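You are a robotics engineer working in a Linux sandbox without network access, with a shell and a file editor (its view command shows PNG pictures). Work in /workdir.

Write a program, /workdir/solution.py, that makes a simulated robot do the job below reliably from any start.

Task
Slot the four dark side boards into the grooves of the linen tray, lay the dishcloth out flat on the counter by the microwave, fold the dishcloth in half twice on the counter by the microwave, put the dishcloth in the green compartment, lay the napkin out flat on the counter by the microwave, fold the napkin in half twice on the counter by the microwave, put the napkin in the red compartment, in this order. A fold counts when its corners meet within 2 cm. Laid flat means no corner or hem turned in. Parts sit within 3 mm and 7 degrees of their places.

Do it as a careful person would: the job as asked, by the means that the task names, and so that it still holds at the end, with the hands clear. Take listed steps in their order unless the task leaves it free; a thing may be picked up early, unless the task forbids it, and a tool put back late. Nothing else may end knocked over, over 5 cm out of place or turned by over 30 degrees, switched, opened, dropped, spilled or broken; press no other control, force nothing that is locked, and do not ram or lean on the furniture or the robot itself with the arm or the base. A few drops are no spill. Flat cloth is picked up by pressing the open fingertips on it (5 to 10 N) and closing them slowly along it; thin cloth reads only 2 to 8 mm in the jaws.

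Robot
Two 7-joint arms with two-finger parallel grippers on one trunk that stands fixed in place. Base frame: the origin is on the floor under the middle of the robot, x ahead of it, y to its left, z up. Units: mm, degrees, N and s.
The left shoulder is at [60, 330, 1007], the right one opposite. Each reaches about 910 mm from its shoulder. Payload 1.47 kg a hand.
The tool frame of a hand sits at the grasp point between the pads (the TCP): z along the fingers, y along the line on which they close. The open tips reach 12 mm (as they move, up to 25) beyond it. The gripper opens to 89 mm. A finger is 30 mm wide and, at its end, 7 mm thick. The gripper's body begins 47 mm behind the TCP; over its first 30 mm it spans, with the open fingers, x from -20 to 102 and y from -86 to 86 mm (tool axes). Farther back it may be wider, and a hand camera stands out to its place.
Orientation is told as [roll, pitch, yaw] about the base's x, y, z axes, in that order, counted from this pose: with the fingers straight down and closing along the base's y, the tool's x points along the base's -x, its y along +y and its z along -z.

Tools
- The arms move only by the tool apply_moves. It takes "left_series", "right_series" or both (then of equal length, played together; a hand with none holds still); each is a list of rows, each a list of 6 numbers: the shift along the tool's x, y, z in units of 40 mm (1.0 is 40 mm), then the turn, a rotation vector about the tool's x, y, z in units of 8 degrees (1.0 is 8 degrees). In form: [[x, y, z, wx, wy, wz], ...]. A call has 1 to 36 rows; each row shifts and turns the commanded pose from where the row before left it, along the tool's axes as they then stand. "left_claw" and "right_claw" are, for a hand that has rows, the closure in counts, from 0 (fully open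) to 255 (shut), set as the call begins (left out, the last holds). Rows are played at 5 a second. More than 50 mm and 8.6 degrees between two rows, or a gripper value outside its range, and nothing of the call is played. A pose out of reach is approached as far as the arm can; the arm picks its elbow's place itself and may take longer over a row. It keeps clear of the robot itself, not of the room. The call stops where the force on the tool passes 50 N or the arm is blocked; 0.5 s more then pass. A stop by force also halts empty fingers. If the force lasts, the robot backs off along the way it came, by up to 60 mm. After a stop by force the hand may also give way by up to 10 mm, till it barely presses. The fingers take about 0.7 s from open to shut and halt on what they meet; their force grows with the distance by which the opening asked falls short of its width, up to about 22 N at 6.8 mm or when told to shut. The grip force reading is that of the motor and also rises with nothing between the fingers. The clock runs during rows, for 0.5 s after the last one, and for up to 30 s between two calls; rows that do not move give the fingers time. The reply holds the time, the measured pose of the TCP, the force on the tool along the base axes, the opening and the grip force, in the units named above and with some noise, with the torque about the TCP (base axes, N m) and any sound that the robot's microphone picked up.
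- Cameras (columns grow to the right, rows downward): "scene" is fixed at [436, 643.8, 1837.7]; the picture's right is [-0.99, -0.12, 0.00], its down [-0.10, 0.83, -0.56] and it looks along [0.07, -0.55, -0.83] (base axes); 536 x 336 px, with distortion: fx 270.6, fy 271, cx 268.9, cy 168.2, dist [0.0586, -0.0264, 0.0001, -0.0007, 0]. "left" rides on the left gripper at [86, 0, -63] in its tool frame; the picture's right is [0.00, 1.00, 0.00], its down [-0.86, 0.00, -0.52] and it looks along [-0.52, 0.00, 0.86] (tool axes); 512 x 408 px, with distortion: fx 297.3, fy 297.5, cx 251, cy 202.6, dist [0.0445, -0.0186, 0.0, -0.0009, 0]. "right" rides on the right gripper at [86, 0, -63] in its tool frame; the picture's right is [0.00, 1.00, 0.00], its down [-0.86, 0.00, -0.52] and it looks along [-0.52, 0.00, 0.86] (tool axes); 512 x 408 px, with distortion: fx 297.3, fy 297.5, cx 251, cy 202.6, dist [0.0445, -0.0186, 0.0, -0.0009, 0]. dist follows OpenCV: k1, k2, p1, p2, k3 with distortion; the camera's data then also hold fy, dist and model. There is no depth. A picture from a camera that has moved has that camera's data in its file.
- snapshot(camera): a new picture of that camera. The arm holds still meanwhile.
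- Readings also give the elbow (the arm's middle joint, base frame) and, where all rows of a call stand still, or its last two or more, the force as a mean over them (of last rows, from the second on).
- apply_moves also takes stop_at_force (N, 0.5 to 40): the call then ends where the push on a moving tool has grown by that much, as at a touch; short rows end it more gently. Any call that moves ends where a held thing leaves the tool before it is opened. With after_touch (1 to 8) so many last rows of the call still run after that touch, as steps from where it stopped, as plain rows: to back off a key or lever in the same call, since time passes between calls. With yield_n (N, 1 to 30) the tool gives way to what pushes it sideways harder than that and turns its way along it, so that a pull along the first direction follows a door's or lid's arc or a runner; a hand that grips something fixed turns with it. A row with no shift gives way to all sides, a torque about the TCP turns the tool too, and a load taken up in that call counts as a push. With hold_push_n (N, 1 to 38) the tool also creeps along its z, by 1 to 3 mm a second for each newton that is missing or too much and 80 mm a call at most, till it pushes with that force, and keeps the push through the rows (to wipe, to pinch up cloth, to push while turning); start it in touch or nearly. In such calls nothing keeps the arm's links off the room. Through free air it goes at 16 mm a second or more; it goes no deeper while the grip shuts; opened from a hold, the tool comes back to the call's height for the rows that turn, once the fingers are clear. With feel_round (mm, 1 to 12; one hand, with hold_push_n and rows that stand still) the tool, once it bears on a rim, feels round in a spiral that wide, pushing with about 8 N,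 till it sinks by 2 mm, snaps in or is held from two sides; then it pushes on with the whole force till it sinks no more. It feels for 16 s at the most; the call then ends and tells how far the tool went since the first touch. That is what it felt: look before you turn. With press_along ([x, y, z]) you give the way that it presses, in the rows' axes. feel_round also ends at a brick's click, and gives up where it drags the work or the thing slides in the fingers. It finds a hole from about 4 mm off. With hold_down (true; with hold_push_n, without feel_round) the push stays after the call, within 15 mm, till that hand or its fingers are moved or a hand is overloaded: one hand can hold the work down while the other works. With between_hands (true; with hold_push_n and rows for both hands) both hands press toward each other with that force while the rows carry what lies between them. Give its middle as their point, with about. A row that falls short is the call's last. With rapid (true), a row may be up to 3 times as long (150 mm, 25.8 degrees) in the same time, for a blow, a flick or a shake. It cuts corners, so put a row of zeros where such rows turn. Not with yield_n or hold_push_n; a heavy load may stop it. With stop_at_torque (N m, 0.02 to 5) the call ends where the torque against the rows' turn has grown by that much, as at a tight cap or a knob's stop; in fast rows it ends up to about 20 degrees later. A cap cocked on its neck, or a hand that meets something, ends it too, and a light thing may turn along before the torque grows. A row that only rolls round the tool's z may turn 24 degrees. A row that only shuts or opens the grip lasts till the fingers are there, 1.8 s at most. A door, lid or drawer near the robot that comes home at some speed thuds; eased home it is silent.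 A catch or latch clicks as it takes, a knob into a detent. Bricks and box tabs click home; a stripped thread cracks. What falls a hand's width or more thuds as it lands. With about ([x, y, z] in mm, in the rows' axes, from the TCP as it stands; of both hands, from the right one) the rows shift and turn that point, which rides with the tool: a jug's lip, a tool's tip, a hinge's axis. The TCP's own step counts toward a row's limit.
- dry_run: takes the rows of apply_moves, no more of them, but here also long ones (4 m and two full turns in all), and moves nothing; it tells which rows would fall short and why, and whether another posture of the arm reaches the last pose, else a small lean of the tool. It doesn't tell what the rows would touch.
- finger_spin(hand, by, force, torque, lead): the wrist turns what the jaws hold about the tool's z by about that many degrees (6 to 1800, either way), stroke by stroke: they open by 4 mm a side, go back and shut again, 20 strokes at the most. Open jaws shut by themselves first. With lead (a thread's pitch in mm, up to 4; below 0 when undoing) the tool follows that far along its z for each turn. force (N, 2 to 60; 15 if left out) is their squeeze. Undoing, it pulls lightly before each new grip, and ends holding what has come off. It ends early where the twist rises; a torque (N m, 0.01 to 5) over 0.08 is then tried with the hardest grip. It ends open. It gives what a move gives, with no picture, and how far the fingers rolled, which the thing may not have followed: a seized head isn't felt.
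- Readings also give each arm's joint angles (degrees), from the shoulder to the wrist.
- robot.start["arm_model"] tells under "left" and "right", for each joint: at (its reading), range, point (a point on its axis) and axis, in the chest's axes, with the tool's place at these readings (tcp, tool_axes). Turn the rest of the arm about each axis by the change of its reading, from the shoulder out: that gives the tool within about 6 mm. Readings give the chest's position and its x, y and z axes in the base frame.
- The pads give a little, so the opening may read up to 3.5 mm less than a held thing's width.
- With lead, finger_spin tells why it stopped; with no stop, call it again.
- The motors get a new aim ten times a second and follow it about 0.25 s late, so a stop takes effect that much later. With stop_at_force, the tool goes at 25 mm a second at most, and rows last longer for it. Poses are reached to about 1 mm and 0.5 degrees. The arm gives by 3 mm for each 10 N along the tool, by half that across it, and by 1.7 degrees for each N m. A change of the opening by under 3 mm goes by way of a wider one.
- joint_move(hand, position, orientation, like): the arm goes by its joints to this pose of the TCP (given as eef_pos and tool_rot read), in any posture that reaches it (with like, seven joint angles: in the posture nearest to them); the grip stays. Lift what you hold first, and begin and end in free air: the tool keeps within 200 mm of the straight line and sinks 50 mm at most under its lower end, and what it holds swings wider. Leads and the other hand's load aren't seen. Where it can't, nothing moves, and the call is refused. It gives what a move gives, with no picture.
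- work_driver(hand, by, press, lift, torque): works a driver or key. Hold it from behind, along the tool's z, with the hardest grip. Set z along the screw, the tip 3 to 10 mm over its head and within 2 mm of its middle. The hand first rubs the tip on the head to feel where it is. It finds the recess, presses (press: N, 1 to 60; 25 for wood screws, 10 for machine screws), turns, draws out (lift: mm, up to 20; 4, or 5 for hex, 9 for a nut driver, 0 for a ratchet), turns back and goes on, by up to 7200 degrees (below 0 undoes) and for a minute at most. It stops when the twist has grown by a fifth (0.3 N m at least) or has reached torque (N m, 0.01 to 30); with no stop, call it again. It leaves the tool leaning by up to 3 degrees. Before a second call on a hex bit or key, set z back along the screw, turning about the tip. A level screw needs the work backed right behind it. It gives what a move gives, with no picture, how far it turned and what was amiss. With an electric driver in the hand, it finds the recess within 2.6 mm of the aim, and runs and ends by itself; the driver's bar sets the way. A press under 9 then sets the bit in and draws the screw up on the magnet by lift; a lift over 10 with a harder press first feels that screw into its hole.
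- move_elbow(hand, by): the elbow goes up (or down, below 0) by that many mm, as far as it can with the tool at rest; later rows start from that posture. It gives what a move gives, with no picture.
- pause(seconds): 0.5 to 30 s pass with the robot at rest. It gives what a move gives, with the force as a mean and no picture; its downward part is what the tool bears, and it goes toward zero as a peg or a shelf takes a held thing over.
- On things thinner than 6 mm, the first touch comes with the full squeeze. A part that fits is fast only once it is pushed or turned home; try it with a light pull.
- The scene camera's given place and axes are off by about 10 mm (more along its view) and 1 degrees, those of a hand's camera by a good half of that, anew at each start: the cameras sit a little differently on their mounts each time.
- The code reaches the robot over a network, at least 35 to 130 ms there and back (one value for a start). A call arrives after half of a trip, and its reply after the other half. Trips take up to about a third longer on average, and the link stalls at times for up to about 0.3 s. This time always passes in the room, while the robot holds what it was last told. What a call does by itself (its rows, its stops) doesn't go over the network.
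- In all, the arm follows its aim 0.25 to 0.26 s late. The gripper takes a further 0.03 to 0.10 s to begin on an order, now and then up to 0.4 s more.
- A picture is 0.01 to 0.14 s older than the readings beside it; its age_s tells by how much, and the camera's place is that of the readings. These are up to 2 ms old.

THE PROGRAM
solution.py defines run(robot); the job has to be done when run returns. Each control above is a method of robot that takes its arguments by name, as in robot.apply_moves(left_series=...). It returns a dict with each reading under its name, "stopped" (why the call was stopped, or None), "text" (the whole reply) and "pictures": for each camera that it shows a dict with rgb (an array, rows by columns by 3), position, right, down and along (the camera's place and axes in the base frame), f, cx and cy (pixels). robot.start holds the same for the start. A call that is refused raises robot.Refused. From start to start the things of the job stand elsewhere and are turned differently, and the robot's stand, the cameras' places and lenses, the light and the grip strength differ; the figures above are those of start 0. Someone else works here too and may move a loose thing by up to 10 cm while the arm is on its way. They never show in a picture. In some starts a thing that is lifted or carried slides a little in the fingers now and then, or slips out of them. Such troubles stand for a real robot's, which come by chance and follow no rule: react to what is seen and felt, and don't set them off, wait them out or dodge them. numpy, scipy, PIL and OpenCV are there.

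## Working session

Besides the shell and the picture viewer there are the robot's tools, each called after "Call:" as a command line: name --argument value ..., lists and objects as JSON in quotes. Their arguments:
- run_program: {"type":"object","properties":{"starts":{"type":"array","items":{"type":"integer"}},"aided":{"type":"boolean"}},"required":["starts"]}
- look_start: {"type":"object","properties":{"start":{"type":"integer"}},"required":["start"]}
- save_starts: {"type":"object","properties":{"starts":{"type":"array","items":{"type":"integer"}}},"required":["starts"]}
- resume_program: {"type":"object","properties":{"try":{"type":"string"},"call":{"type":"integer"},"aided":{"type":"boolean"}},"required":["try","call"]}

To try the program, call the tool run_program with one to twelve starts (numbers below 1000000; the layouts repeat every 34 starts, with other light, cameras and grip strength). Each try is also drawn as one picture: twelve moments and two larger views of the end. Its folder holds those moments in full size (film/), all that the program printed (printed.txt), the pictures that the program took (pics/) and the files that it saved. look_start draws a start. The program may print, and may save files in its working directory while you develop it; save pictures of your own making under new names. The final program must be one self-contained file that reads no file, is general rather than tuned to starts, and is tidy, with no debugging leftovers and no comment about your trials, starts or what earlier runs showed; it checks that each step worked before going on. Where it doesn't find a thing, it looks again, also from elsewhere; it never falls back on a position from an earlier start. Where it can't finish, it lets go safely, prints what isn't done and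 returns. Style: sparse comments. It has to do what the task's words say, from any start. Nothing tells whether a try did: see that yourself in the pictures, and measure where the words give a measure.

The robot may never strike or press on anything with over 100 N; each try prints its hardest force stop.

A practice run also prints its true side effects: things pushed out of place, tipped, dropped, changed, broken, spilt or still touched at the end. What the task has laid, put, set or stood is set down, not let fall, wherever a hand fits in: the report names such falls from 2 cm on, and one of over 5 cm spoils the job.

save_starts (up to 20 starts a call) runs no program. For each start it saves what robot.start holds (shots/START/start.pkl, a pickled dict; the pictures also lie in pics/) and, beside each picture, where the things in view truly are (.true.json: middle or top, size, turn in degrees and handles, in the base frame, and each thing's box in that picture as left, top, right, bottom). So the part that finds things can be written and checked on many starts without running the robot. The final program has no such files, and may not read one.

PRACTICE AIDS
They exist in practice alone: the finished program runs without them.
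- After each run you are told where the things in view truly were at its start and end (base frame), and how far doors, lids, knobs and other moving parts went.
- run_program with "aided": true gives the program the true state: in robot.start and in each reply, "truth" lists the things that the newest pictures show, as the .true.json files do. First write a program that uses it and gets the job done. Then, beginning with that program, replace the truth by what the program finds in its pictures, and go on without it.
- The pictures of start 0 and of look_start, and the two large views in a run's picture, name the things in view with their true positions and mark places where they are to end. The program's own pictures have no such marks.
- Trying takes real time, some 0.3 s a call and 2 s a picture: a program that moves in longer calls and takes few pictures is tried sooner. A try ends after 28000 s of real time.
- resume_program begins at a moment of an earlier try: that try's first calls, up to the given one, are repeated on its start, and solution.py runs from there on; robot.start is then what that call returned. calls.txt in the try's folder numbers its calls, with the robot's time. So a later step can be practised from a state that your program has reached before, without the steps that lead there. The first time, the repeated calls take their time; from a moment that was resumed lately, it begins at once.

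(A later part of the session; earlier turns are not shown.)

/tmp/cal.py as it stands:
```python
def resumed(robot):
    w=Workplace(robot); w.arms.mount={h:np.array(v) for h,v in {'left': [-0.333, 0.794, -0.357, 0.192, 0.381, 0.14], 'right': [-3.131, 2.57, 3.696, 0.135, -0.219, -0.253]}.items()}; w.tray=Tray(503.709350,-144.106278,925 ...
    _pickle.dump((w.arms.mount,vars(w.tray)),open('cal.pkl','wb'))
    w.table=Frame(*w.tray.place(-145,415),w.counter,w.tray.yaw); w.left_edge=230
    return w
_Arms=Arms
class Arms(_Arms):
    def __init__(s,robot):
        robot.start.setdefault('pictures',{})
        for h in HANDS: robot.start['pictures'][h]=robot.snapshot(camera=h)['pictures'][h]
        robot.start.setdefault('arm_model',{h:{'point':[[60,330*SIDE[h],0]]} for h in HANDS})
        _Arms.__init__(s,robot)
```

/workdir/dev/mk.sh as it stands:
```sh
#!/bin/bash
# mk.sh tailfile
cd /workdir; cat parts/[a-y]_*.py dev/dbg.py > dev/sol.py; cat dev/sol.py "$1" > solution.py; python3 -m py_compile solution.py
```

```bash
cd /workdir && ls && ls parts dev && cat dev/t_e20.py && cat dev/res.sh && wc -l parts/*
```

```text
__pycache__
dev
parts
pics
runs
shots
solution.py
start0
dev:
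base0.py
base1.py
cal.sh
crop.py
curl.py
cz.py
dbg.py
droop.py
ed.py
f1.py
fin.py
final.sh
fk.py
fl.py
flatstat.py
fs.py
h_linen_old.py
hs.py
i_linen_037.py
i_linen_mid.py
irons.py
keep043
keep045
keep049
keep051
keep052
keep053
lg.sh
lib.py
mk.sh
mkset.py
mock.py
mont.py
pairs.py
pin.py
pk.py
pol.py
raw.py
res.sh
sc.py
scenes0.png
scenes1.png
scenes2.png
seq.py
show.sh
sides.py
sol.py
sp.py
st.py
story.py
strip.py
stw.py
sum.sh
summ.py
t_all.py
t_b1.py
t_b2.py
t_b3.py
t_b4.py
t_boards.py
t_cloth.py
t_e1.py
t_e10.py
t_e11.py
t_e12.py
t_e13.py
t_e14.py
t_e15.py
t_e16.py
t_e17.py
t_e18.py
t_e19.py
t_e2.py
t_e20.py
t_e3.py
t_e4.py
t_e5.py
t_e6.py
t_e7.py
t_e8.py
t_e9.py
t_k1.py
tiles.py
v.png
var.sh

parts:
a_core.py
b_tray.py
c_boardsee.py
d_clothsee.py
e_counter.py
f_survey.py
g_boards.py
h_fingers.py
i_linen.py
z_run.py
VAR=2
def trial(robot):
    w=resumed(robot); a=w.arms; w.find_table=lambda: w.table; c=Linen(w,'green'); c.folds=2; F=c.fingers; o=c.see(); n=[0]
    def shot(tag):
        v=a.look('left'); cv2.imwrite('c%d.jpg'%n[0],v.rgb[...,::-1]); t=true_cloth('green')
        v=a.look('right'); cv2.imwrite('d%d.jpg'%n[0],v.rgb[...,::-1]); n[0]+=1; t=t or true_cloth('green')
        log('EXP',tag,a.width('left'),*((np.array(t['own_corners']).astype(int).tolist(),gaps(t),t['top_z']) if t else ()))
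    way=c.ahead; apex=o.nearest(np.mean(o.end(-way),axis=0))
    a.move({'right':a.viewpoint('right',np.r_[apex-30*way,945],300,-90,(0,75),0,-0.25)})
    if VAR==2:
        at=lambda al,z,g: pose(apex+(al-g/2)*way,z-shortening(g),90)
        F.move({'left':[at(8,90,50),at(8,20,50),at(8,0.5,50),at(-6,0.5,50)]},step=[80,30,8,7],grip=50); shot('touch')
        F.move({'left':[at(-20,16,50),at(-42,32,50)]},step=7); shot('raised')
        for g,al in ((34,-44),(18,-46),(0,-48)): F.move({'left':at(al,30,g)},grip=g)
        xy=apex-48*way
    else:
        b=30
        p=Pinch('left',apex-b*way,-way,b+(8 if VAR==1 else -6),(b+(8 if VAR==1 else -6))/2); p.yaw=90; F.pinch([p],10); xy=p.xy
    shot('shut')
    F.move({'left':[pose(xy-30*way,90,90),pose(xy-70*way,190,90)]},step=20,rest=2); shot('hung')
    T=w.tray; m=T.mark('green'); a.move({'right':a.viewpoint('right',np.r_[m,945],380,-90,(0,70),0,-0.25)})
    st=[(-125,215),(-125,165),(-95,135),(-20,70),(35,42),(70,36)]
    P=[pose(m+al*way,z,90,32*way) for al,z in st]
    F.move({'left':P[:4]},step=[25,15,15,15]); shot('draped'); F.move({'left':P[4:]},step=12); shot('laid')
    F.move({'left':shifted(P[-1],-6*way)},grip=24,rest=1); F.move({'left':[shifted(P[-1],-26*way,35),shifted(P[-1],-40*way,120)]},step=[10,30]); shot('free')
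    a.move({'right':w.rest_pose('right')}); c.trail_out=lambda p:0; c.stowed(); final(c)
#!/bin/bash
# res.sh tail rundir : build with the calibration of that run inlined
cd /workdir; python3 - "$2" > /tmp/cal.py <<'P'
import pickle,sys
m,T=pickle.load(open('runs/'+sys.argv[1]+'/cal.pkl','rb'))
print('''def resumed(robot):
    w=Workplace(robot); w.arms.mount={h:np.array(v) for h,v in %r.items()}; w.tray=Tray(%f,%f,%f,%f); w.counter=w.tray.z-16
    _pickle.dump((w.arms.mount,vars(w.tray)),open('cal.pkl','wb'))
    w.table=Frame(*w.tray.place(-145,415),w.counter,w.tray.yaw); w.left_edge=230
    return w
_Arms=Arms
class Arms(_Arms):
    def __init__(s,robot):
        robot.start.setdefault('pictures',{})
        for h in HANDS: robot.start['pictures'][h]=robot.snapshot(camera=h)['pictures'][h]
        robot.start.setdefault('arm_model',{h:{'point':[[60,330*SIDE[h],0]]} for h in HANDS})
        _Arms.__init__(s,robot)
'''%({h:v.tolist() for h,v in m.items()},*T['xy'],T['z'],T['yaw']))
P
cat /tmp/cal.py "$1" > /tmp/tail.py; dev/mk.sh /tmp/tail.py
  260 parts/a_core.py
  102 parts/b_tray.py
   60 parts/c_boardsee.py
  170 parts/d_clothsee.py
   15 parts/e_counter.py
  113 parts/f_survey.py
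  192 parts/g_boards.py
  242 parts/h_fingers.py
  358 parts/i_linen.py
   21 parts/z_run.py
 1533 total
```

```bash
cd /workdir && cat parts/i_linen.py
```

```text
class Linen:
    """Flattens, folds and stows one cloth on the counter to the left of the tray."""

    def __init__(self, place, colour):
        self.place, self.arms, self.colour = place, place.arms, colour
        self.fingers = Fingers(place)
        self.table = place.find_table()
        self.middle = self.table.place(170, 0)
        self.ahead, self.left = heading(self.table.yaw), heading(self.table.yaw + 90)
        self.grid = level_grid(self.table.xy, self.table.yaw, np.arange(-75.0, 545), np.arange(-255.0, 285))
        self.tried, self.laid, self.areas, self.neighbours = [], [], [], []
        self.side = CLOTH_SIDES[colour]
        self.lane = max(self.table.local(self.arms.shoulder["left"][:2])[1] - 35, -35)
        self.folds, self.smoothings, self.misses, self.creased = 0, 0, 0, False
        self.last_side = np.zeros((2, 2)), 1

    def outlines(self, view, colour):
        return cloth_outlines(view, colour, self.grid, self.place.counter + 2)

    def see(self):
        for x, y in ((120, self.lane - 35) if self.folds else (225, 0), (355, 55), (185, -85), (185, 125), (335, -85)):
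            view = self.place.overlook(self.table.place(x, y))
            outline = next(iter(self.outlines(view, self.colour)), None)
            if outline and outline.whole:
                self.neighbours = [patch for other in CLOTH_SIDES.keys() - {self.colour} for patch in self.outlines(view, other)]
                note(self, outline)  #D
                return outline
        raise Failure("it was not found")

    def spot(self, x, y):
        """A corner of the square where the cloth is to lie; x and y are signs."""
        return self.middle + CLOTH_SIDE / 2 * (x * self.ahead + y * self.left)

    def open_out(self, outline):
        """Do the most promising of the moves that the outline allows."""
        self.areas.append(outline.area / CLOTH_SIDE ** 2)
        self.recall(outline)
        options = sorted(self.options(outline), key=lambda option: -option[0])
        self.smoothings = 0
        for worth, action, details in options:
            did(action.__name__, worth, details)  #D
            before = self.tried
            self.tried = before[-4:] + [corner.xy for corner in details if isinstance(corner, Corner)]
            if action(*details):
                return
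            self.tried = before
        raise Failure("it lies out of reach")

    def recall(self, outline):
        """Trust the corners that still lie where a hand laid them, however they look now."""
        laid, self.laid = self.laid, []
        for xy, score in laid:
            corner = min(outline.corners, key=lambda corner: np.linalg.norm(corner.xy - xy))
            if np.linalg.norm(corner.xy - xy) < 40:
                corner.score = max(corner.score, 0.7 * score)
                self.laid.append((corner.xy, 0.7 * score))
        outline.corners.sort(key=lambda corner: -corner.score)

    def options(self, outline):
        """Each possible move, with the odds that it helps."""
        def fresh(corner):
            repeats = sum(np.linalg.norm(corner.xy - xy) < 15 for xy in self.tried)
            crowded = any(patch.depth(corner.xy) > -12 for patch in self.neighbours)
            return 0.3 ** (repeats + 2 * crowded)

        doubled = self.stuck(4) and self.areas[-1] < 0.6 or any(outline.oblong(self.side / 2, self.side / n) for n in (1, 2))
        for corner in outline.corners:
            odds = (corner.score + 0.02) * fresh(corner)
            out = unit(corner.xy - outline.centre) - 0.7 * corner.inward + (self.middle - outline.centre) / 150
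            x, y = np.sign(out @ self.ahead - 0.6), np.sign(out @ self.left)
            gain = (self.spot(x, y) - corner.xy) @ unit(x * self.ahead + y * self.left)
            gain = np.clip((gain * (1.5 - min(*corner.runs, 70) / 70) - 20) / 60, 0, 1)
            yield (0.25 if self.stuck(1) else 0.5) * odds * gain, self.drag, (corner, x, y)
            yield 0.02 * odds, self.drag, (corner, -y, x)
            if doubled:
                yield 3 + fresh(corner) * (2 + corner.inward @ (self.ahead - self.left)), self.shake_out, (corner,)
        for right, left in itertools.permutations(outline.corners[:7], 2):
            chord = left.xy - right.xy
            if not (175 < np.linalg.norm(chord) < self.side + 8 and -15 < bearing(chord) - self.table.yaw < 165):
                continue
            hems = outline.hem(left, right), outline.hem(right, left)
            if (hems[0] - hems[1] if max(hems) > 0.3 else cross(right.inward + left.inward, chord)) < 0:
                odds = (left.score + 0.02) * outline.adjacent(left, right) * (0.7 + 0.5 * max(hems))
                odds = (right.score + 0.02) * (odds + 0.3 * (1 - left.score) * (self.areas[-1] > 0.38))
                yield odds * fresh(left) * fresh(right) * self.promise(left, right), self.spread, (left, right)

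    def promise(self, left, right):
        """What is left to gain if these corners are the ones that the last spread laid."""
        ends, promise = self.last_side
        return promise if np.linalg.norm(ends - [left.xy, right.xy], axis=1).max() < 45 else 1

    def stuck(self, moves):
        """Whether so many moves have opened the cloth no further."""
        return len(self.areas) > moves and max(self.areas[-moves:]) < max(self.areas[:-moves]) + 0.03

    def drag(self, corner, x, y):
        """Draw one corner low over the counter to its place."""
        out = unit(x * self.ahead + y * self.left)
        twist = np.clip(nearest(bearing(-out) - bearing(corner.inward), 0), -130, 130)
        goal = self.spot(x, y) - 36 * out
        pinch = self.fingers.easiest([Pinch.of_hem("left", corner.xy, *corner.hems(sense)) for sense in (1, -1)], goal, twist)
        if not pinch:
            return False
        self.fingers.pinch([pinch], 9)
        start, end = pinch.raised(0), pose(goal, 16, pinch.yaw + twist)
        rise = min(55, np.linalg.norm(goal - pinch.xy) / 4)
        self.fingers.carry({"left": [shifted(0.8 * start + 0.2 * end, z=rise), shifted(end, -20 * out, rise / 5), end]}, 30, 14)
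        self.fingers.let_go(["left"])
        self.laid.append((self.spot(x, y), corner.score))
        return True

    def shake_out(self, corner):
        pinches = [Pinch("left", corner.xy + 42 * corner.inward, corner.hems(sense)[0], 36) for sense in (1, -1)]
        return self.trail_out(self.fingers.easiest(pinches, self.middle, 0))

    def trail_out(self, pinch):
        """Lift the top layer alone till the rest falls open, and trail it down again."""
        if not pinch:
            return False
        self.fingers.pinch([pinch], 5)
        over, goal = self.table.place(60, -20), self.spot(0.8, -0.5)
        stages = [(pinch.xy, 120 + 12 * pinch.floor), (over, 370), (0.7 * over + 0.3 * goal, 240), (goal, 16)]
        self.fingers.carry({pinch.hand: [pose(xy, rise, pinch.yaw) for xy, rise in stages]}, 30)
        self.fingers.let_go([pinch.hand])
        self.areas = []
        return True

    def spread(self, left, right):
        """Hold one side taut, and draw the cloth in over the counter's edge."""
        base, way = self.middle, -self.ahead
        corners = dict(zip(HANDS, (left, right)))
        bodies = [corner.hems(-SIDE[hand])[1] for hand, corner in corners.items()]
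        for flips in itertools.product((-1, 1), repeat=2):
            pinches = [Pinch.of_hem(hand, corners[hand].xy, *corners[hand].hems(flip * SIDE[hand]))
                       for hand, flip in zip(HANDS, flips)]
            line = Line(pinches, [left.xy, right.xy], bodies)
            if line.sense < 0 and self.fingers.can_lay(line, base, way):
                break
        else:
            return False
        if flips != (-1, -1): log("NOTE flips", *flips)  #D
        self.fingers.pinch(line.pinches, 8)
        aloft = base + 111 * way
        line.length = min(line.length, self.side) - 8
        self.fingers.carry(line.swung(aloft, way, 80, 290), 30, 12)
        self.fingers.tauten(line, aloft, way, (0, 290), self.side + 26)
        self.fingers.carry(line.paths(base, way, [(196, 285), (196, 280), (196, 210), (81, 180), (-69, 95), (-136, 14)]),
                           [25, 2, 20, 25, 25, 20])
        self.fingers.let_go(HANDS, 26)
        ends = np.array([base - 136 * way + line.length / 2 * SIDE[hand] * line.left(way) for hand in HANDS])
        whole_side = -12 < line.length - self.side < 25
        self.laid = list(zip(ends, (left.score, right.score))) if whole_side else []
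        self.last_side = ends, self.promise(left, right) * (0.5 if whole_side else 0.1)
        self.tried = []
        return True

    def smooth(self, outline):
        """Stroke the pinched far corners flat along each of their hems, and any corner that is drawn in."""
        self.smoothings += 1
        done = False
        for corner in outline.full_corners() if self.smoothings < 4 else ():
            x, y = np.sign(self.table.local(corner) - self.table.local(outline.centre))
            ridged = x > 0 and self.smoothings < 3
            if ridged or outline.depth(corner) < -9:
                along, across = np.roll([x * self.ahead, y * self.left], self.smoothings, 0)
                did("iron", outline.depth(corner), [corner, bearing(along)])  #D
                self.fingers.splay(corner - 5 * ridged * across, unit(across + (2.2 if ridged else 1) * along))
                done = True
        return done

    def first_fold(self, outline):
        """Pinch up the middles of the side hems, let both halves hang, and trail them down together."""
        near, far = outline.end(self.ahead), outline.end(-self.ahead)[::-1]
        ends = [outline.nearest(a + (self.side / 2 - 4) * unit(b - a)) for a, b in zip(near, far)]
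        across = unit(ends[0] - ends[1])
        body, way = heading(bearing(across) - 90), heading(self.table.yaw - 91.5)
        line = Line([Pinch(hand, end - 18 * SIDE[hand] * across, body, 40) for hand, end in zip(HANDS, ends)], ends, [body] * 2)
        log("  ends", np.array(ends))  #D
        centre = self.table.place(self.side / 2 - 20, self.lane - 75)
        if body @ self.ahead < 0.9 or not self.fingers.can_lay(line, centre, way):
            return False
        self.fingers.pinch(line.pinches, 8)
        self.fingers.carry(line.lifted([(0, 60), (0, 165)]), 25)
        line.length = max(line.length, self.side - 8)
        self.fingers.carry(line.swung(centre - 160 * way, way, 165, 165), 25, 12)
        self.fingers.carry(line.paths(centre, way, [(-160, 157), (-145, 140), (-45, 112), (5, 80), (40, 40), (55, 15)]),
                           [2] + [18] * 5)
        self.fingers.let_go(HANDS, 45)
        self.part()
        self.folds, self.creased, self.areas = 1, False, []
        return True

    def press_crease(self, outline):
        """Lay the standing crease over at both ends, which draws the top layer level with the lower one."""
        x, y = self.table.local(outline.points).T
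        paths = {}
        for hand, station, lean in (("left", x.max() - 22, 0), ("right", max(x.min() + 22, 17), 16)):
            crease = y[np.abs(x - station) < 10].min()
            paths[hand] = [pose(self.table.place(station, crease + aside), rise + lean / 16,
                                self.table.yaw + 180 * SIDE[hand], lean * self.left)
                           for aside, rise in ((16, 170), (16, 70), (16, 14), (6, 11), (-2, 6), (-5, -0.5))]
        self.fingers.move({"left": paths["left"][0]}, grip=0)
        self.fingers.move(paths, step=[90, 50, 20, 5, 5, 3], grip=0, rest=2)
        for hand in HANDS: say(self.arms, hand, "crease")  #D
        self.fingers.move({hand: shifted(path[-1], z=100) for hand, path in paths.items()}, step=35)
        self.part()
        self.creased = True

    def part(self):
        arms = self.arms
        across = unit((arms.aim["left"] - arms.aim["right"])[:2])
        arms.move({hand: shifted(arms.aim[hand], 50 * SIDE[hand] * across, 40) for hand in HANDS})
        arms.move({"right": self.place.rest_pose("right")})

    def take_hem(self, outline):
        """Push the folded cloth out over the edge, and grip all layers at both ends of its near hem."""
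        play = 0
        for pushes in range(4):
            x, y = self.table.local(outline.points).T
            hem = y[x < max(x.min(), 0) + 25]
            insets = {"left": 11, "right": max(np.ptp(hem) - 34, 95)}
            overhangs = {}
            for hand, inset in insets.items():
                spine = x[np.abs(hem.max() - inset - y) < 15]
                unseen = self.side / self.folds - 5 * self.folds - spine.max() if spine.min() < -5 else -99
                overhangs[hand] = max(1 - spine.min(), min(unseen, 12 - spine.min()))
                log("  hem", hand, float(hem.max()), float(inset), float(1 - spine.min()), float(unseen))  #D
            missing = OVERHANG - min(overhangs["left"] + 3, overhangs["right"])
            if self.folds == 1 or missing < 7.5 or pushes == 3:
                overhangs = {hand: np.clip(length, 11, 38) for hand, length in overhangs.items()}
                corner = self.table.place(0, hem.max())
                return self.lift_hem(self.fingers.scoop(corner, self.ahead, overhangs, insets), corner)
            play += min(missing, 8) if pushes else 0
            self.push_out(outline, missing + play)
            outline = self.see()

    def lift_hem(self, clamp, corner):
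        """Raise the held hem and look behind it; if a layer has stayed on the counter, lay it down again."""
        depth = np.mean(list(clamp.depths.values()))
        if all(map(self.fingers.holds, HANDS)):
            self.fingers.move(clamp.paths(corner, self.ahead, [(12 - depth, 50, 22)]), step=15, rest=1)
            view = self.arms.look("left")
            behind = level_grid(corner, self.table.yaw, np.arange(-30.0, 8), np.arange(-150.0, 5))
            stayed = (view.sample(cloth_dye(view, self.colour), behind, self.place.counter, -1) > 0).sum()
            watch(self.fingers, "lifted"); log("NOTE", stayed)  #D
            if stayed < 450:
                return clamp
            self.fingers.move(clamp.paths(corner, self.ahead, [(-depth, 26, 28), (-2 - depth, 12, 36)]), step=15)
        self.unclamp(self.ahead)
        raise Mishap("a layer was missed")

    def push_out(self, outline, distance):
        back = np.mean(outline.end(-self.ahead), axis=0)
        start, end = (pose(back + along * self.ahead, 3 - shortening(OPEN), self.table.yaw + 180) for along in (27, 14 - distance))
        self.fingers.move({"left": [shifted(start, z=70), start, end, shifted(end, 8 * self.ahead), shifted(end, 15 * self.ahead, 80)]},
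                          step=[70, 20, 8, 8, 30], grip=OPEN)

    def second_fold(self, clamp):
        """Draw the strip's lower half in over the edge, and bring the held end back over it."""
        corner, way = self.table.place(32, self.lane), self.ahead
        stages = [(-110, 120, 15), (-165, 225, 0), (-165, 220, 0), (-125, 135, 0), (-20, 95, -6),
                  (self.side - 100, 110, -6), (75, 75, -4)]
        self.fingers.carry(clamp.paths(corner, way, stages), [25, 25, 2, 20, 20, 20, 18], rest=1)
        watch(self.fingers, "trailed")  #D
        patches = self.outlines(self.arms.look("left"), self.colour)
        if patches:
            points = np.concatenate([patch.points for patch in patches])
            left, right = (bounding_corner(points, -way, side * self.left) for side in (1, -1))
            mid(self, "l", left, left - corner); mid(self, "r", right, right - corner); tile(self, patches, [left, right]); keep(self, "mid")  #D
            if np.linalg.norm(left - corner) < 50:
                corner = left
                if abs((left - right) @ way) < 30:
                    way = heading(bearing(left - right) - 90)
        self.fingers.carry(clamp.paths(corner + 2 * self.left, way, [(41, 46, 27), (8, 18, 36)]), 15, rest=1)
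        self.unclamp(way)
        self.folds = 2

    def unclamp(self, way, gape=26):
        arms = self.arms
        watch(self.fingers, "laid")  #D
        arms.grip(HANDS, gape)
        arms.move({hand: [shifted(arms.aim[hand], -back * way, up) for back, up in ((18, 9), (25, 35), (0, 120))]
                   for hand in HANDS}, step=[8, 12, 40])
        self.part()

    def stow(self, clamp):
        """Carry the folded cloth by all four hems, and trail it down into its compartment."""
        arms, tray = self.arms, self.place.tray
        way = heading(tray.yaw)
        corner = tray.mark(self.colour) - 66 * way + (self.side / 4 - 2) * heading(tray.yaw + 90)
        self.fingers.carry(clamp.paths(arms.aim["left"][:2] + clamp.insets["left"] * self.left, self.ahead, [(40, 190, 0)]))
        stages = np.array([(40, 215, 0), (115, 160, 0), (115, 152, 0), (115, 110, 6), (85, 96, 12), (32, 62, 18), (-10, 32, 20)])
        self.fingers.carry(clamp.paths(corner, way, stages + (0, TRAY_FLOOR, 0)), [25, 20, 2] + [15] * 4)
        self.unclamp(way, 20)

    def stowed(self):
        """Whether the cloth lies folded within its compartment; if it lies there badly, bring it back to the counter."""
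        arms, tray = self.arms, self.place.tray
        mark = tray.mark(self.colour)
        arms.move({"left": arms.viewpoint("left", np.r_[mark, tray.z], 320, 130, (16, -20))}, grip=OPEN, rest=1)
        around = level_grid(mark, tray.yaw, np.arange(-125.0, 125), np.arange(-115.0, 115))
        outline = next(iter(cloth_outlines(arms.look("left"), self.colour, around, tray.z + 6)), None)
        if outline is None or outline.area < 6000:
            return False
        log("NOTE in", float(outline.fullness()), round(np.abs(tray.local(outline.points) - tray.local(mark)).max()))  #D
        if _S.pop("redo", 0): final(self); outline.area /= 2  #D
        if outline.fullness() > 0.82 and np.abs(tray.local(outline.points) - tray.local(mark)).max() < 100:
            return True
        pinches = [Pinch("left", outline.centre, heading(turn), 36, floor=TRAY_FLOOR) for turn in (40, 90)]
        self.trail_out(self.fingers.easiest(pinches, self.middle, 0))
        return False

    def recover(self):
        """Lay down whatever is still held, and clear the hands."""
        arms = self.arms
        arms.aim = {hand: arms.measured(hand) for hand in HANDS}
        holding = [hand for hand in HANDS if self.fingers.holds(hand) and arms.aim[hand][2] > self.place.counter + 75]
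        idle = [hand for hand in HANDS if hand not in holding and arms.aim[hand][2] < self.place.counter + 200]
        if idle:
            self.fingers.let_go(idle, 70)
        if len(holding) == 1:
            arms.move({OTHER[holding[0]]: self.place.rest_pose(OTHER[holding[0]])}, step=45)
        if holding:
            shift = self.spot(-0.6, -0.2) - np.mean([arms.aim[hand][:2] for hand in holding], axis=0)
            arms.move({hand: [pose(arms.aim[hand][:2] + shift + along * self.ahead, self.place.counter + rise, arms.aim[hand][3], arms.aim[hand][4:])
                              for along, rise in ((60, 220), (0, 50))] for hand in holding}, step=25)
            self.fingers.let_go(holding, 70)
        self.part()

    def work(self):
        for _ in range(60):
            outline = self.see()
            if self.folds and not outline.oblong(self.side / 2, self.side / self.folds):
                self.folds = 0
            try:
                if self.folds == 1 and not self.creased:
                    self.press_crease(outline)
                elif self.folds and (self.misses > 2 if self.misses else outline.fullness() < 0.92):
                    log("NOTE untidy", float(outline.fullness()))  #D
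                    self.folds = 0
                elif self.folds == 1:
                    self.second_fold(self.take_hem(outline))
                elif self.folds == 2:
                    self.place.relocate_tray("right", 1)
                    self.stow(self.take_hem(outline))
                    if self.stowed():
                        return
                elif not (outline.square(self.side, 26) and self.smooth(outline)
                          or outline.flat(self.side) and self.first_fold(outline)):
                    self.open_out(outline)
                self.misses = 0
            except Mishap as mishap:
                log("MISHAP", mishap)  #D
                self.misses += 1
                self.recover()
        raise Failure("it could not be laid flat and folded")
```

```bash
cd /workdir && cat parts/h_fingers.py parts/z_run.py
```

```text
def shortening(gape):
    """How far the fingertips draw back as they open."""
    return 0.00236 * np.maximum(gape - 16, 0) ** 2


class Pinch:
    """A hand's hold on cloth: where the pads meet, the way they close, and how far the hand follows meanwhile."""

    def __init__(self, hand, xy, way, gape, sweep=0.0, floor=0.0):
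        self.hand, self.xy, self.way, self.gape, self.sweep, self.floor = hand, xy, way, gape, sweep, floor
        self.yaw = None

    @classmethod
    def of_hem(cls, hand, tip, way, across):
        """Beside the point tip; way is square to the hem and across runs along it."""
        return cls(hand, tip + BITE * way + 9 * across, way, BITE + 11, BITE / 2 + 5)

    def raised(self, rise):
        return pose(self.xy, self.floor + rise, self.yaw)


class Line:
    """A line of the cloth that both hands hold; at each of its ends, the cloth lies toward that end's body."""

    def __init__(self, pinches, ends, bodies):
        self.pinches, self.ends, self.bodies = pinches, ends, bodies
        self.length = np.linalg.norm(ends[0] - ends[1])
        self.sense = np.sign(cross(bodies[0] + bodies[1], ends[0] - ends[1]))

    def left(self, way):
        return self.sense * heading(bearing(way) + 90)

    def twist(self, body, way):
        """How far a hand turns till its end lies toward way, without the arms crossing."""
        swing = nearest(bearing(self.left(way)), 90) - nearest(bearing(self.ends[0] - self.ends[1]), 90)
        return nearest(bearing(way) - bearing(body), swing)

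    def lifted(self, stages):
        return {p.hand: [shifted(p.raised(rise), along * body) for along, rise in stages]
                for p, body in zip(self.pinches, self.bodies)}

    def swung(self, base, way, low, high):
        """Waypoints that turn the line about its middle on the way to base, so that it stays taut."""
        start, end = self.lifted([(0, low)]), self.paths(base, way, [(0, high)])
        chords = [(p["left"][0] - p["right"][0])[:2] for p in (start, end)]
        paths = {hand: np.linspace(start[hand][0], end[hand][0], 5) for hand in HANDS}
        turned = heading(np.linspace(*(nearest(bearing(chord), 90) for chord in chords), 5)).T
        bulge = turned * np.linspace(*np.linalg.norm(chords, axis=1), 5)[:, None] - np.linspace(*chords, 5)
        for hand in HANDS:
            paths[hand][:, :2] += SIDE[hand] * bulge / 2
        return paths

    def paths(self, base, way, stages):
        """Waypoints for stages, each the hands' distance from base toward way and their rise."""
        paths = {}
        for p, end, body in zip(self.pinches, self.ends, self.bodies):
            twist = self.twist(body, way)
            aside = (self.length / 2 - abs(cross(body, p.xy - end))) * SIDE[p.hand] * self.left(way)
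            paths[p.hand] = [pose(base + (along + (p.xy - end) @ body) * way + aside, rise, p.yaw + twist) for along, rise in stages]
        return paths


class Clamp:
    """Both hands' flat hold on the ends of a hem: for each, how deep it is and how far from the left end."""

    YAWS, CANTS, LEAN = {"left": 90, "right": -270}, {"left": 50, "right": 0}, 32

    def __init__(self, depths, insets):
        self.depths, self.insets = depths, insets

    @classmethod
    def tips(cls, hand, xy, rise, way, lean, cant=0, gape=0):
        """The pads' plane leans toward way, the wrist is canted to the left in it, and the lower pad's corner is at xy."""
        square = pose(xy, rise, bearing(way) + cls.YAWS[hand], lean * way)
        frame = axes(square) @ Rotation.from_euler("y", cls.CANTS[hand] + cant, degrees=True).as_matrix()
        middle = square[:3] + frame @ [15, -gape / 2, shortening(gape)]
        return pose_of(middle - [0, 0, 15 * abs(frame[2, 0])], frame, square[3])

    def paths(self, corner, way, stages):
        """Waypoints for stages, each a shift toward way, a rise and a lean."""
        left = heading(bearing(way) + 90)
        return {hand: [self.tips(hand, corner + (self.depths[hand] + along) * way - self.insets[hand] * left, rise, way, lean)
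                       for along, rise, lean in stages] for hand in HANDS}


class Fingers:
    """Works on cloth with poses that give the fingertips' place and their rise over the counter."""

    HULL = np.array([(x, y * share, z) for share in (-1, -0.5, 0, 0.5, 1) for x, y, z in
                     [(-20, 80, -47), (20, 80, -47), (-20, 80, -77), (20, 80, -77), (60, 25, -47), (102, 25, -47),
                      (105, 25, -77), (-40, 40, -105), (-42, 42, -140), (-45, 45, -180), (-15, 40, 0), (15, 40, 0)]])

    def __init__(self, place):
        self.place, self.arms = place, place.arms

    def tcp(self, hand, tips, way=None):
        p = upright = shifted(tips, z=self.place.counter + TIP)
        for _ in range(3):
            p = np.r_[upright[:4], self.arms.reaching(hand, np.r_[p[:4], tips[4:]], way, 60)[4:]]
            frame = axes(p)
            p = shifted(p, -TIP * frame[:2, 2], 15 * abs(frame[2, 0]) - TIP * (1 + frame[2, 2]))
        return p

    def straddling(self, pinch):
        """The open fingertips' pose, level on both sides of the hem; None if the hand can't get there."""
        hand, tray = pinch.hand, self.place.tray
        tips = shifted(pinch.raised(0), -pinch.sweep * pinch.way)
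        p = self.tcp(hand, tips, heading(nearest(pinch.yaw, bearing(self.arms.outward(hand, tips)), 180)))
        hull = p[:3] + self.HULL[self.HULL[:, 2] <= -pinch.floor] @ axes(p).T
        room = hull[:, 2] - self.place.counter - BOARD_TOP * (np.abs(tray.local(hull[:, :2])) < TRAY_HALF + 6).all(1)
        return np.r_[tips[:4], p[4:]] if room.min() > 6 and self.arms.span(hand, p) < ARM_SPAN + 3 else None

    def wind(self, pinch, goal, twist):
        """Choose the wrist's turn so that it can twist on the way to goal; returns how awkward that is."""
        strains, square = {}, bearing(pinch.way)
        for skew, turns in itertools.product((0, 20, -20), np.arange(-630, 631, 180)):
            pinch.way, pinch.yaw = heading(square + skew), square + skew + turns
            ends = SIDE[pinch.hand] * np.array([pinch.yaw + turn - bearing(self.arms.outward(pinch.hand, xy))
                                                for turn, xy in ((0, pinch.xy), (twist, goal))])
            start = self.straddling(pinch) if np.abs(ends - 180).max() < 168 else None
            strains[skew, turns] = (np.inf if start is None else
                                    abs(ends.mean() - 205) + 8 * np.linalg.norm(start[4:]) + 7 * abs(skew))
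        skew, turns = min(strains, key=strains.get)
        pinch.way, pinch.yaw = heading(square + skew), square + skew + turns
        return strains[skew, turns]

    def easiest(self, pinches, goal, twist):
        strains = [self.wind(pinch, goal, twist) for pinch in pinches]
        return pinches[np.argmin(strains)] if min(strains) < np.inf else None

    def can_lay(self, line, base, way):
        return all(self.wind(p, base + 115 * SIDE[p.hand] * line.left(way), line.twist(body, way)) < np.inf
                   for p, body in zip(line.pinches, line.bodies))

    def move(self, paths, **options):
        paths = {hand: [self.tcp(hand, p) for p in np.atleast_2d(path)] for hand, path in paths.items()}
        stopped = self.arms.move(paths, **options)
        if stopped:
            raise Mishap(stopped)

    def carry(self, paths, step=20, turn=8, **options):
        self.move(paths, step=step, turn=turn, **options)
        if not all(map(self.holds, paths)):
            raise Mishap("the cloth slipped out")

    def pinch(self, pinches, press=10):
        """Press both fingertips down, and sweep the cloth up to the inner one with the outer one."""
        arms = self.arms
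        for p in pinches:
            outer = p.xy - (p.sweep + p.gape / 2) * p.way
            p.xy = p.xy + p.way * next((d for d in range(30) if self.place.inland(outer + d * p.way) > 4), 0)
        starts = {p.hand: self.straddling(p) for p in pinches}
        if any(p is None for p in starts.values()):
            raise Mishap("out of reach")
        gapes = np.linspace(pinches[0].gape, 0, 5)
        shortened = shortening(gapes)
        self.move({hand: [shifted(p, z=110), shifted(p, z=25)] for hand, p in starts.items()},
                  step=[90, 35], grip=gapes[0], rest=1)
        arms.aim.update({hand: arms.measured(hand) for hand in starts})
        self.move({hand: shifted(p, z=-shortened[0] - 2) for hand, p in starts.items()}, step=8)
        for gape, growth in zip(gapes[1:], -np.diff(shortened)):
            for _ in range(6 if gape == gapes[1] else 2 if gape > 20 else 0):
                tilts = {p.hand: 1.2 * self.rocks(p) for p in pinches}
                if not any(tilts.values()) and min(arms.force(hand)[2] for hand in starts) > 0.65 * press:
                    break
                arms.move({p.hand: self.bearing_down(p, press, 0, tilts[p.hand]) for p in pinches})
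            arms.move({p.hand: shifted(self.bearing_down(p, press, p.sweep / 5, 0), z=growth) for p in pinches}, grip=gape)
        for hand in starts: say(arms, hand, "shut")  #D
        if not all(map(self.holds, starts)):
            raise Mishap("the pinch came up empty")

    def rocks(self, pinch):
        """Whether the inner fingertip bears nearly all of the push."""
        arms, hand = self.arms, pinch.hand
        force = arms.force(hand)
        moment = 1000 * np.array(arms.reading[hand + "_moment"]) - np.cross(TIP * axes(arms.aim[hand])[:, 2], force)
        return force[2] > 3 and cross(moment, pinch.way) > 0.22 * force[2] * (arms.width(hand) + 7)

    def bearing_down(self, pinch, press, sweep, tilt):
        """The hand's next pose: nearer to the wanted push, and with the outer fingertip tilted down."""
        aim = self.arms.aim[pinch.hand]
        rise = (0.25 if sweep else 0.5) * (self.arms.force(pinch.hand)[2] - press) - 0.2 * tilt
        place = aim[:3] + np.r_[(sweep - np.radians(tilt) * TIP) * pinch.way, rise]
        return pose_of(place, lean_matrix(tilt * pinch.way) @ axes(aim), aim[3])

    def scoop(self, corner, way, overhangs, insets):
        """Get a finger under each end of a hem that overhangs the counter's edge, turn the hem up, and shut on it."""
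        left, lean = heading(bearing(way) + 90), Clamp.LEAN

        def go(gape, lefts, rights, **options):
            """A stage is a shift ahead and aside, a rise, a lean and an added cant."""
            self.move({hand: [Clamp.tips(hand, corner + ahead * way + (aside * SIDE[hand] - insets[hand]) * left,
                                         rise, way, *tilts, gape) for ahead, aside, rise, *tilts in stages]
                       for hand, stages in zip(HANDS, (lefts, rights))}, grip=gape, **options)

        def arc(slope, back=0, up=0, aside=0):
            """The right stage at which the hem's end, at that slope, rests on the lower pad."""
            depth = overhangs["right"] - 4 + (90 - lean - slope) / 11
            ahead, rise = overhangs["right"] * heading(180 - slope) + depth * heading(lean - 90)
            return ahead - back, aside, rise + up, lean, 0

        go(80, [(0, 110, 170, 10, -5), (0, 80, 70, 25, 7), (-12, 50, 0, 66, 7), (-2.5, 38, -27, 66, 7), (-2.5, 0, -27, 66, 7)],
           [arc(0, 0, 170, 50), arc(0, 10, 80), arc(0, 10, 35), arc(-30, 18, 5), arc(-30, 3, 3)],
           step=[70, 45, 30, 17, 14], turn=16)
        watch(self, "under")  #D
        go(80, [(-2.5, 0, -16, 66, 7), (-5, 0, -9, 66, 7), (-6, 0, -4, 66, 7), (-3, 0, -3, 63, 7), (-2, 0, 1, 50, 7)],
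           [arc(slope, 2) for slope in (-14, 2, 18, 34, 50)], step=7, turn=10)
        watch(self, "raised")  #D
        for gape in (50, 28, 12, 0):
            go(gape, [(-2, 0, 2, lean, 0)], [arc(90 - lean)], step=8, turn=10)
        watch(self, "shut")  #D
        return Clamp({"left": overhangs["left"] - 3, "right": overhangs["right"] - 4}, insets)

    def tauten(self, line, base, way, stage, longest):
        """Part the hands until the line between them is taut."""
        line.length = longest
        goals = {hand: self.tcp(hand, path[0]) for hand, path in line.paths(base, way, [stage]).items()}
        self.arms.move(goals, step=1.6, stop_at_force=2.5)
        line.length -= sum(SIDE[hand] * (goals[hand] - self.arms.aim[hand])[:2] @ line.left(way) for hand in HANDS)
        log("  taut", float(line.length), [self.arms.width(h) for h in HANDS], [self.arms.force(h).round().tolist() for h in HANDS])  #D

    def splay(self, corner, out):
        """Hold the cloth down with one left fingertip, and open the other outward over its corner."""
        arms = self.arms
        tips = pose(corner - 66 * out, 0, nearest(bearing(out) + 90, 190, 180), 2.5 * out)
        self.move({"left": [shifted(tips, z=rise) for rise in (70, 16)]}, step=[70, 20], grip=8, rest=1)
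        arms.aim["left"] = arms.measured("left")
        self.move({"left": tips}, step=8)
        for gape in range(19, 75, 11):
            rise = 0.25 * (arms.force("left")[2] - 8) + shortening(gape - 11) - shortening(gape)
            arms.move({"left": shifted(arms.aim["left"], 5.5 * out, rise)}, grip=gape)
        arms.move({"left": shifted(arms.aim["left"], z=75)}, step=30)

    def holds(self, hand):
        return 1 < self.arms.width(hand) < 25

    def let_go(self, hands, opening=OPEN):
        arms = self.arms
        arms.grip(hands, opening, rest=1)
        arms.move({hand: [shifted(arms.aim[hand], z=z) for z in (30, 110)] for hand in hands}, step=[15, 45])


def run(robot):
    place = Workplace(robot)
    jobs = [("slot the side boards into the tray", Joiner),
            ("flatten, fold and stow the dishcloth", functools.partial(Linen, colour="green")),
            ("flatten, fold and stow the napkin", functools.partial(Linen, colour="red"))]
    troubles = Failure, Mishap, robot.Refused
    worker = None
    try:
        place.survey()
        while jobs:
            worker = jobs[0][1](place)
            worker.work()
            del jobs[0]
    except troubles as trouble:
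        print("Not done (%s): %s." % (trouble, "; ".join(name for name, _ in jobs)))
        if worker:
            with contextlib.suppress(*troubles):
                worker.recover()
    place.arms.move({hand: place.rest_pose(hand) for hand in HANDS}, step=60)
```

Call:
resume_program --try "054_start35" --call 97 --aided true

```text
start 35: the program ran to its end; ended at 214 s after 34 calls; force stops 0; side effects: none; picture: runs/058_start35/film.png
truly, at the start (base frame, mm): side board middle [502.0, -380.0, 942.0], turned -3.0 degrees; side board middle [500.0, -414.0, 942.0], turned -3.0 degrees; side board middle [498.0, -448.0, 942.0], turned -3.0 degrees; side board middle [496.0, -482.0, 942.0], turned -3.0 degrees; dishcloth middle [631.0, 150.0, 929.0], its own corners [[591.0, 243.0, 929.0], [699.0, 179.0, 911.0], [693.0, 146.0, 920.0], [516.0, 171.0, 911.0]], 26% lying open; counter by the microwave top [630.0, 250.0, 910.0], turned -90.0 degrees; green compartment top [502.0, -242.0, 926.0], turned -90.0 degrees; napkin middle [775.0, 393.0, 933.0], its own corners [[786.0, 369.0, 911.0], [751.0, 288.0, 913.0], [796.0, 324.0, 911.0], [776.0, 477.0, 911.0]], 20% lying open; red compartment top [502.0, -48.0, 926.0], turned -90.0 degrees; ham strip middle [457.0, -644.0, 921.0], turned -2.0 degrees; cheddar strip middle [457.0, -572.0, 920.0], turned -2.0 degrees; tomato slice middle [457.0, -716.0, 921.0], turned -2.0 degrees; filling tray middle [505.0, -680.0, 914.0], turned -90.0 degrees; mozzarella slice middle [457.0, -788.0, 921.0], turned -2.0 degrees; ham strip middle [553.0, -644.0, 921.0], turned 2.0 degrees; cheddar strip middle [553.0, -572.0, 920.0], turned 2.0 degrees
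truly, at the end (base frame, mm): side board middle [502.0, -380.0, 942.0], turned -3.0 degrees; side board middle [500.0, -414.0, 942.0], turned -3.0 degrees; side board middle [498.0, -448.0, 942.0], turned -3.0 degrees; side board middle [496.0, -482.0, 942.0], turned -3.0 degrees; dishcloth middle [521.0, -236.0, 933.0], its own corners [[449.0, -185.0, 929.0], [446.0, -174.0, 930.0], [444.0, -170.0, 930.0], [463.0, -179.0, 927.0]], 25% lying open; counter by the microwave top [630.0, 250.0, 910.0], turned -90.0 degrees; green compartment top [502.0, -242.0, 926.0], turned -90.0 degrees; napkin middle [775.0, 393.0, 933.0], its own corners [[786.0, 369.0, 911.0], [751.0, 288.0, 913.0], [796.0, 324.0, 911.0], [776.0, 477.0, 911.0]], 20% lying open; red compartment top [502.0, -48.0, 926.0], turned -90.0 degrees; linen tray middle [505.0, -145.0, 933.0], turned -90.0 degrees; slotted rack middle [499.0, -431.0, 918.0], turned -93.0 degrees; cheddar strip middle [457.0, -572.0, 920.0], turned -2.0 degrees; cheddar strip middle [553.0, -572.0, 920.0], turned 2.0 degrees; bread slice middle [710.0, -113.0, 928.0]; bread slice middle [712.0, -269.0, 928.0]; ham strip middle [457.0, -644.0, 921.0], turned -2.0 degrees
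truly, parts that move: left cabinet drawer slides from 0 (shut) to 475 (open) mm: 0 at the start, 0 to 0 on the way, 0 at the end; microwave door turns from 0 (shut) to 100 (open) degrees: 0 at the start, 0 to 0 on the way, 0 at the end; microwave power dial turns from 0 (shut) to 180 (open) degrees: 180 at the start, 180 to 180 on the way, 180 at the end
```

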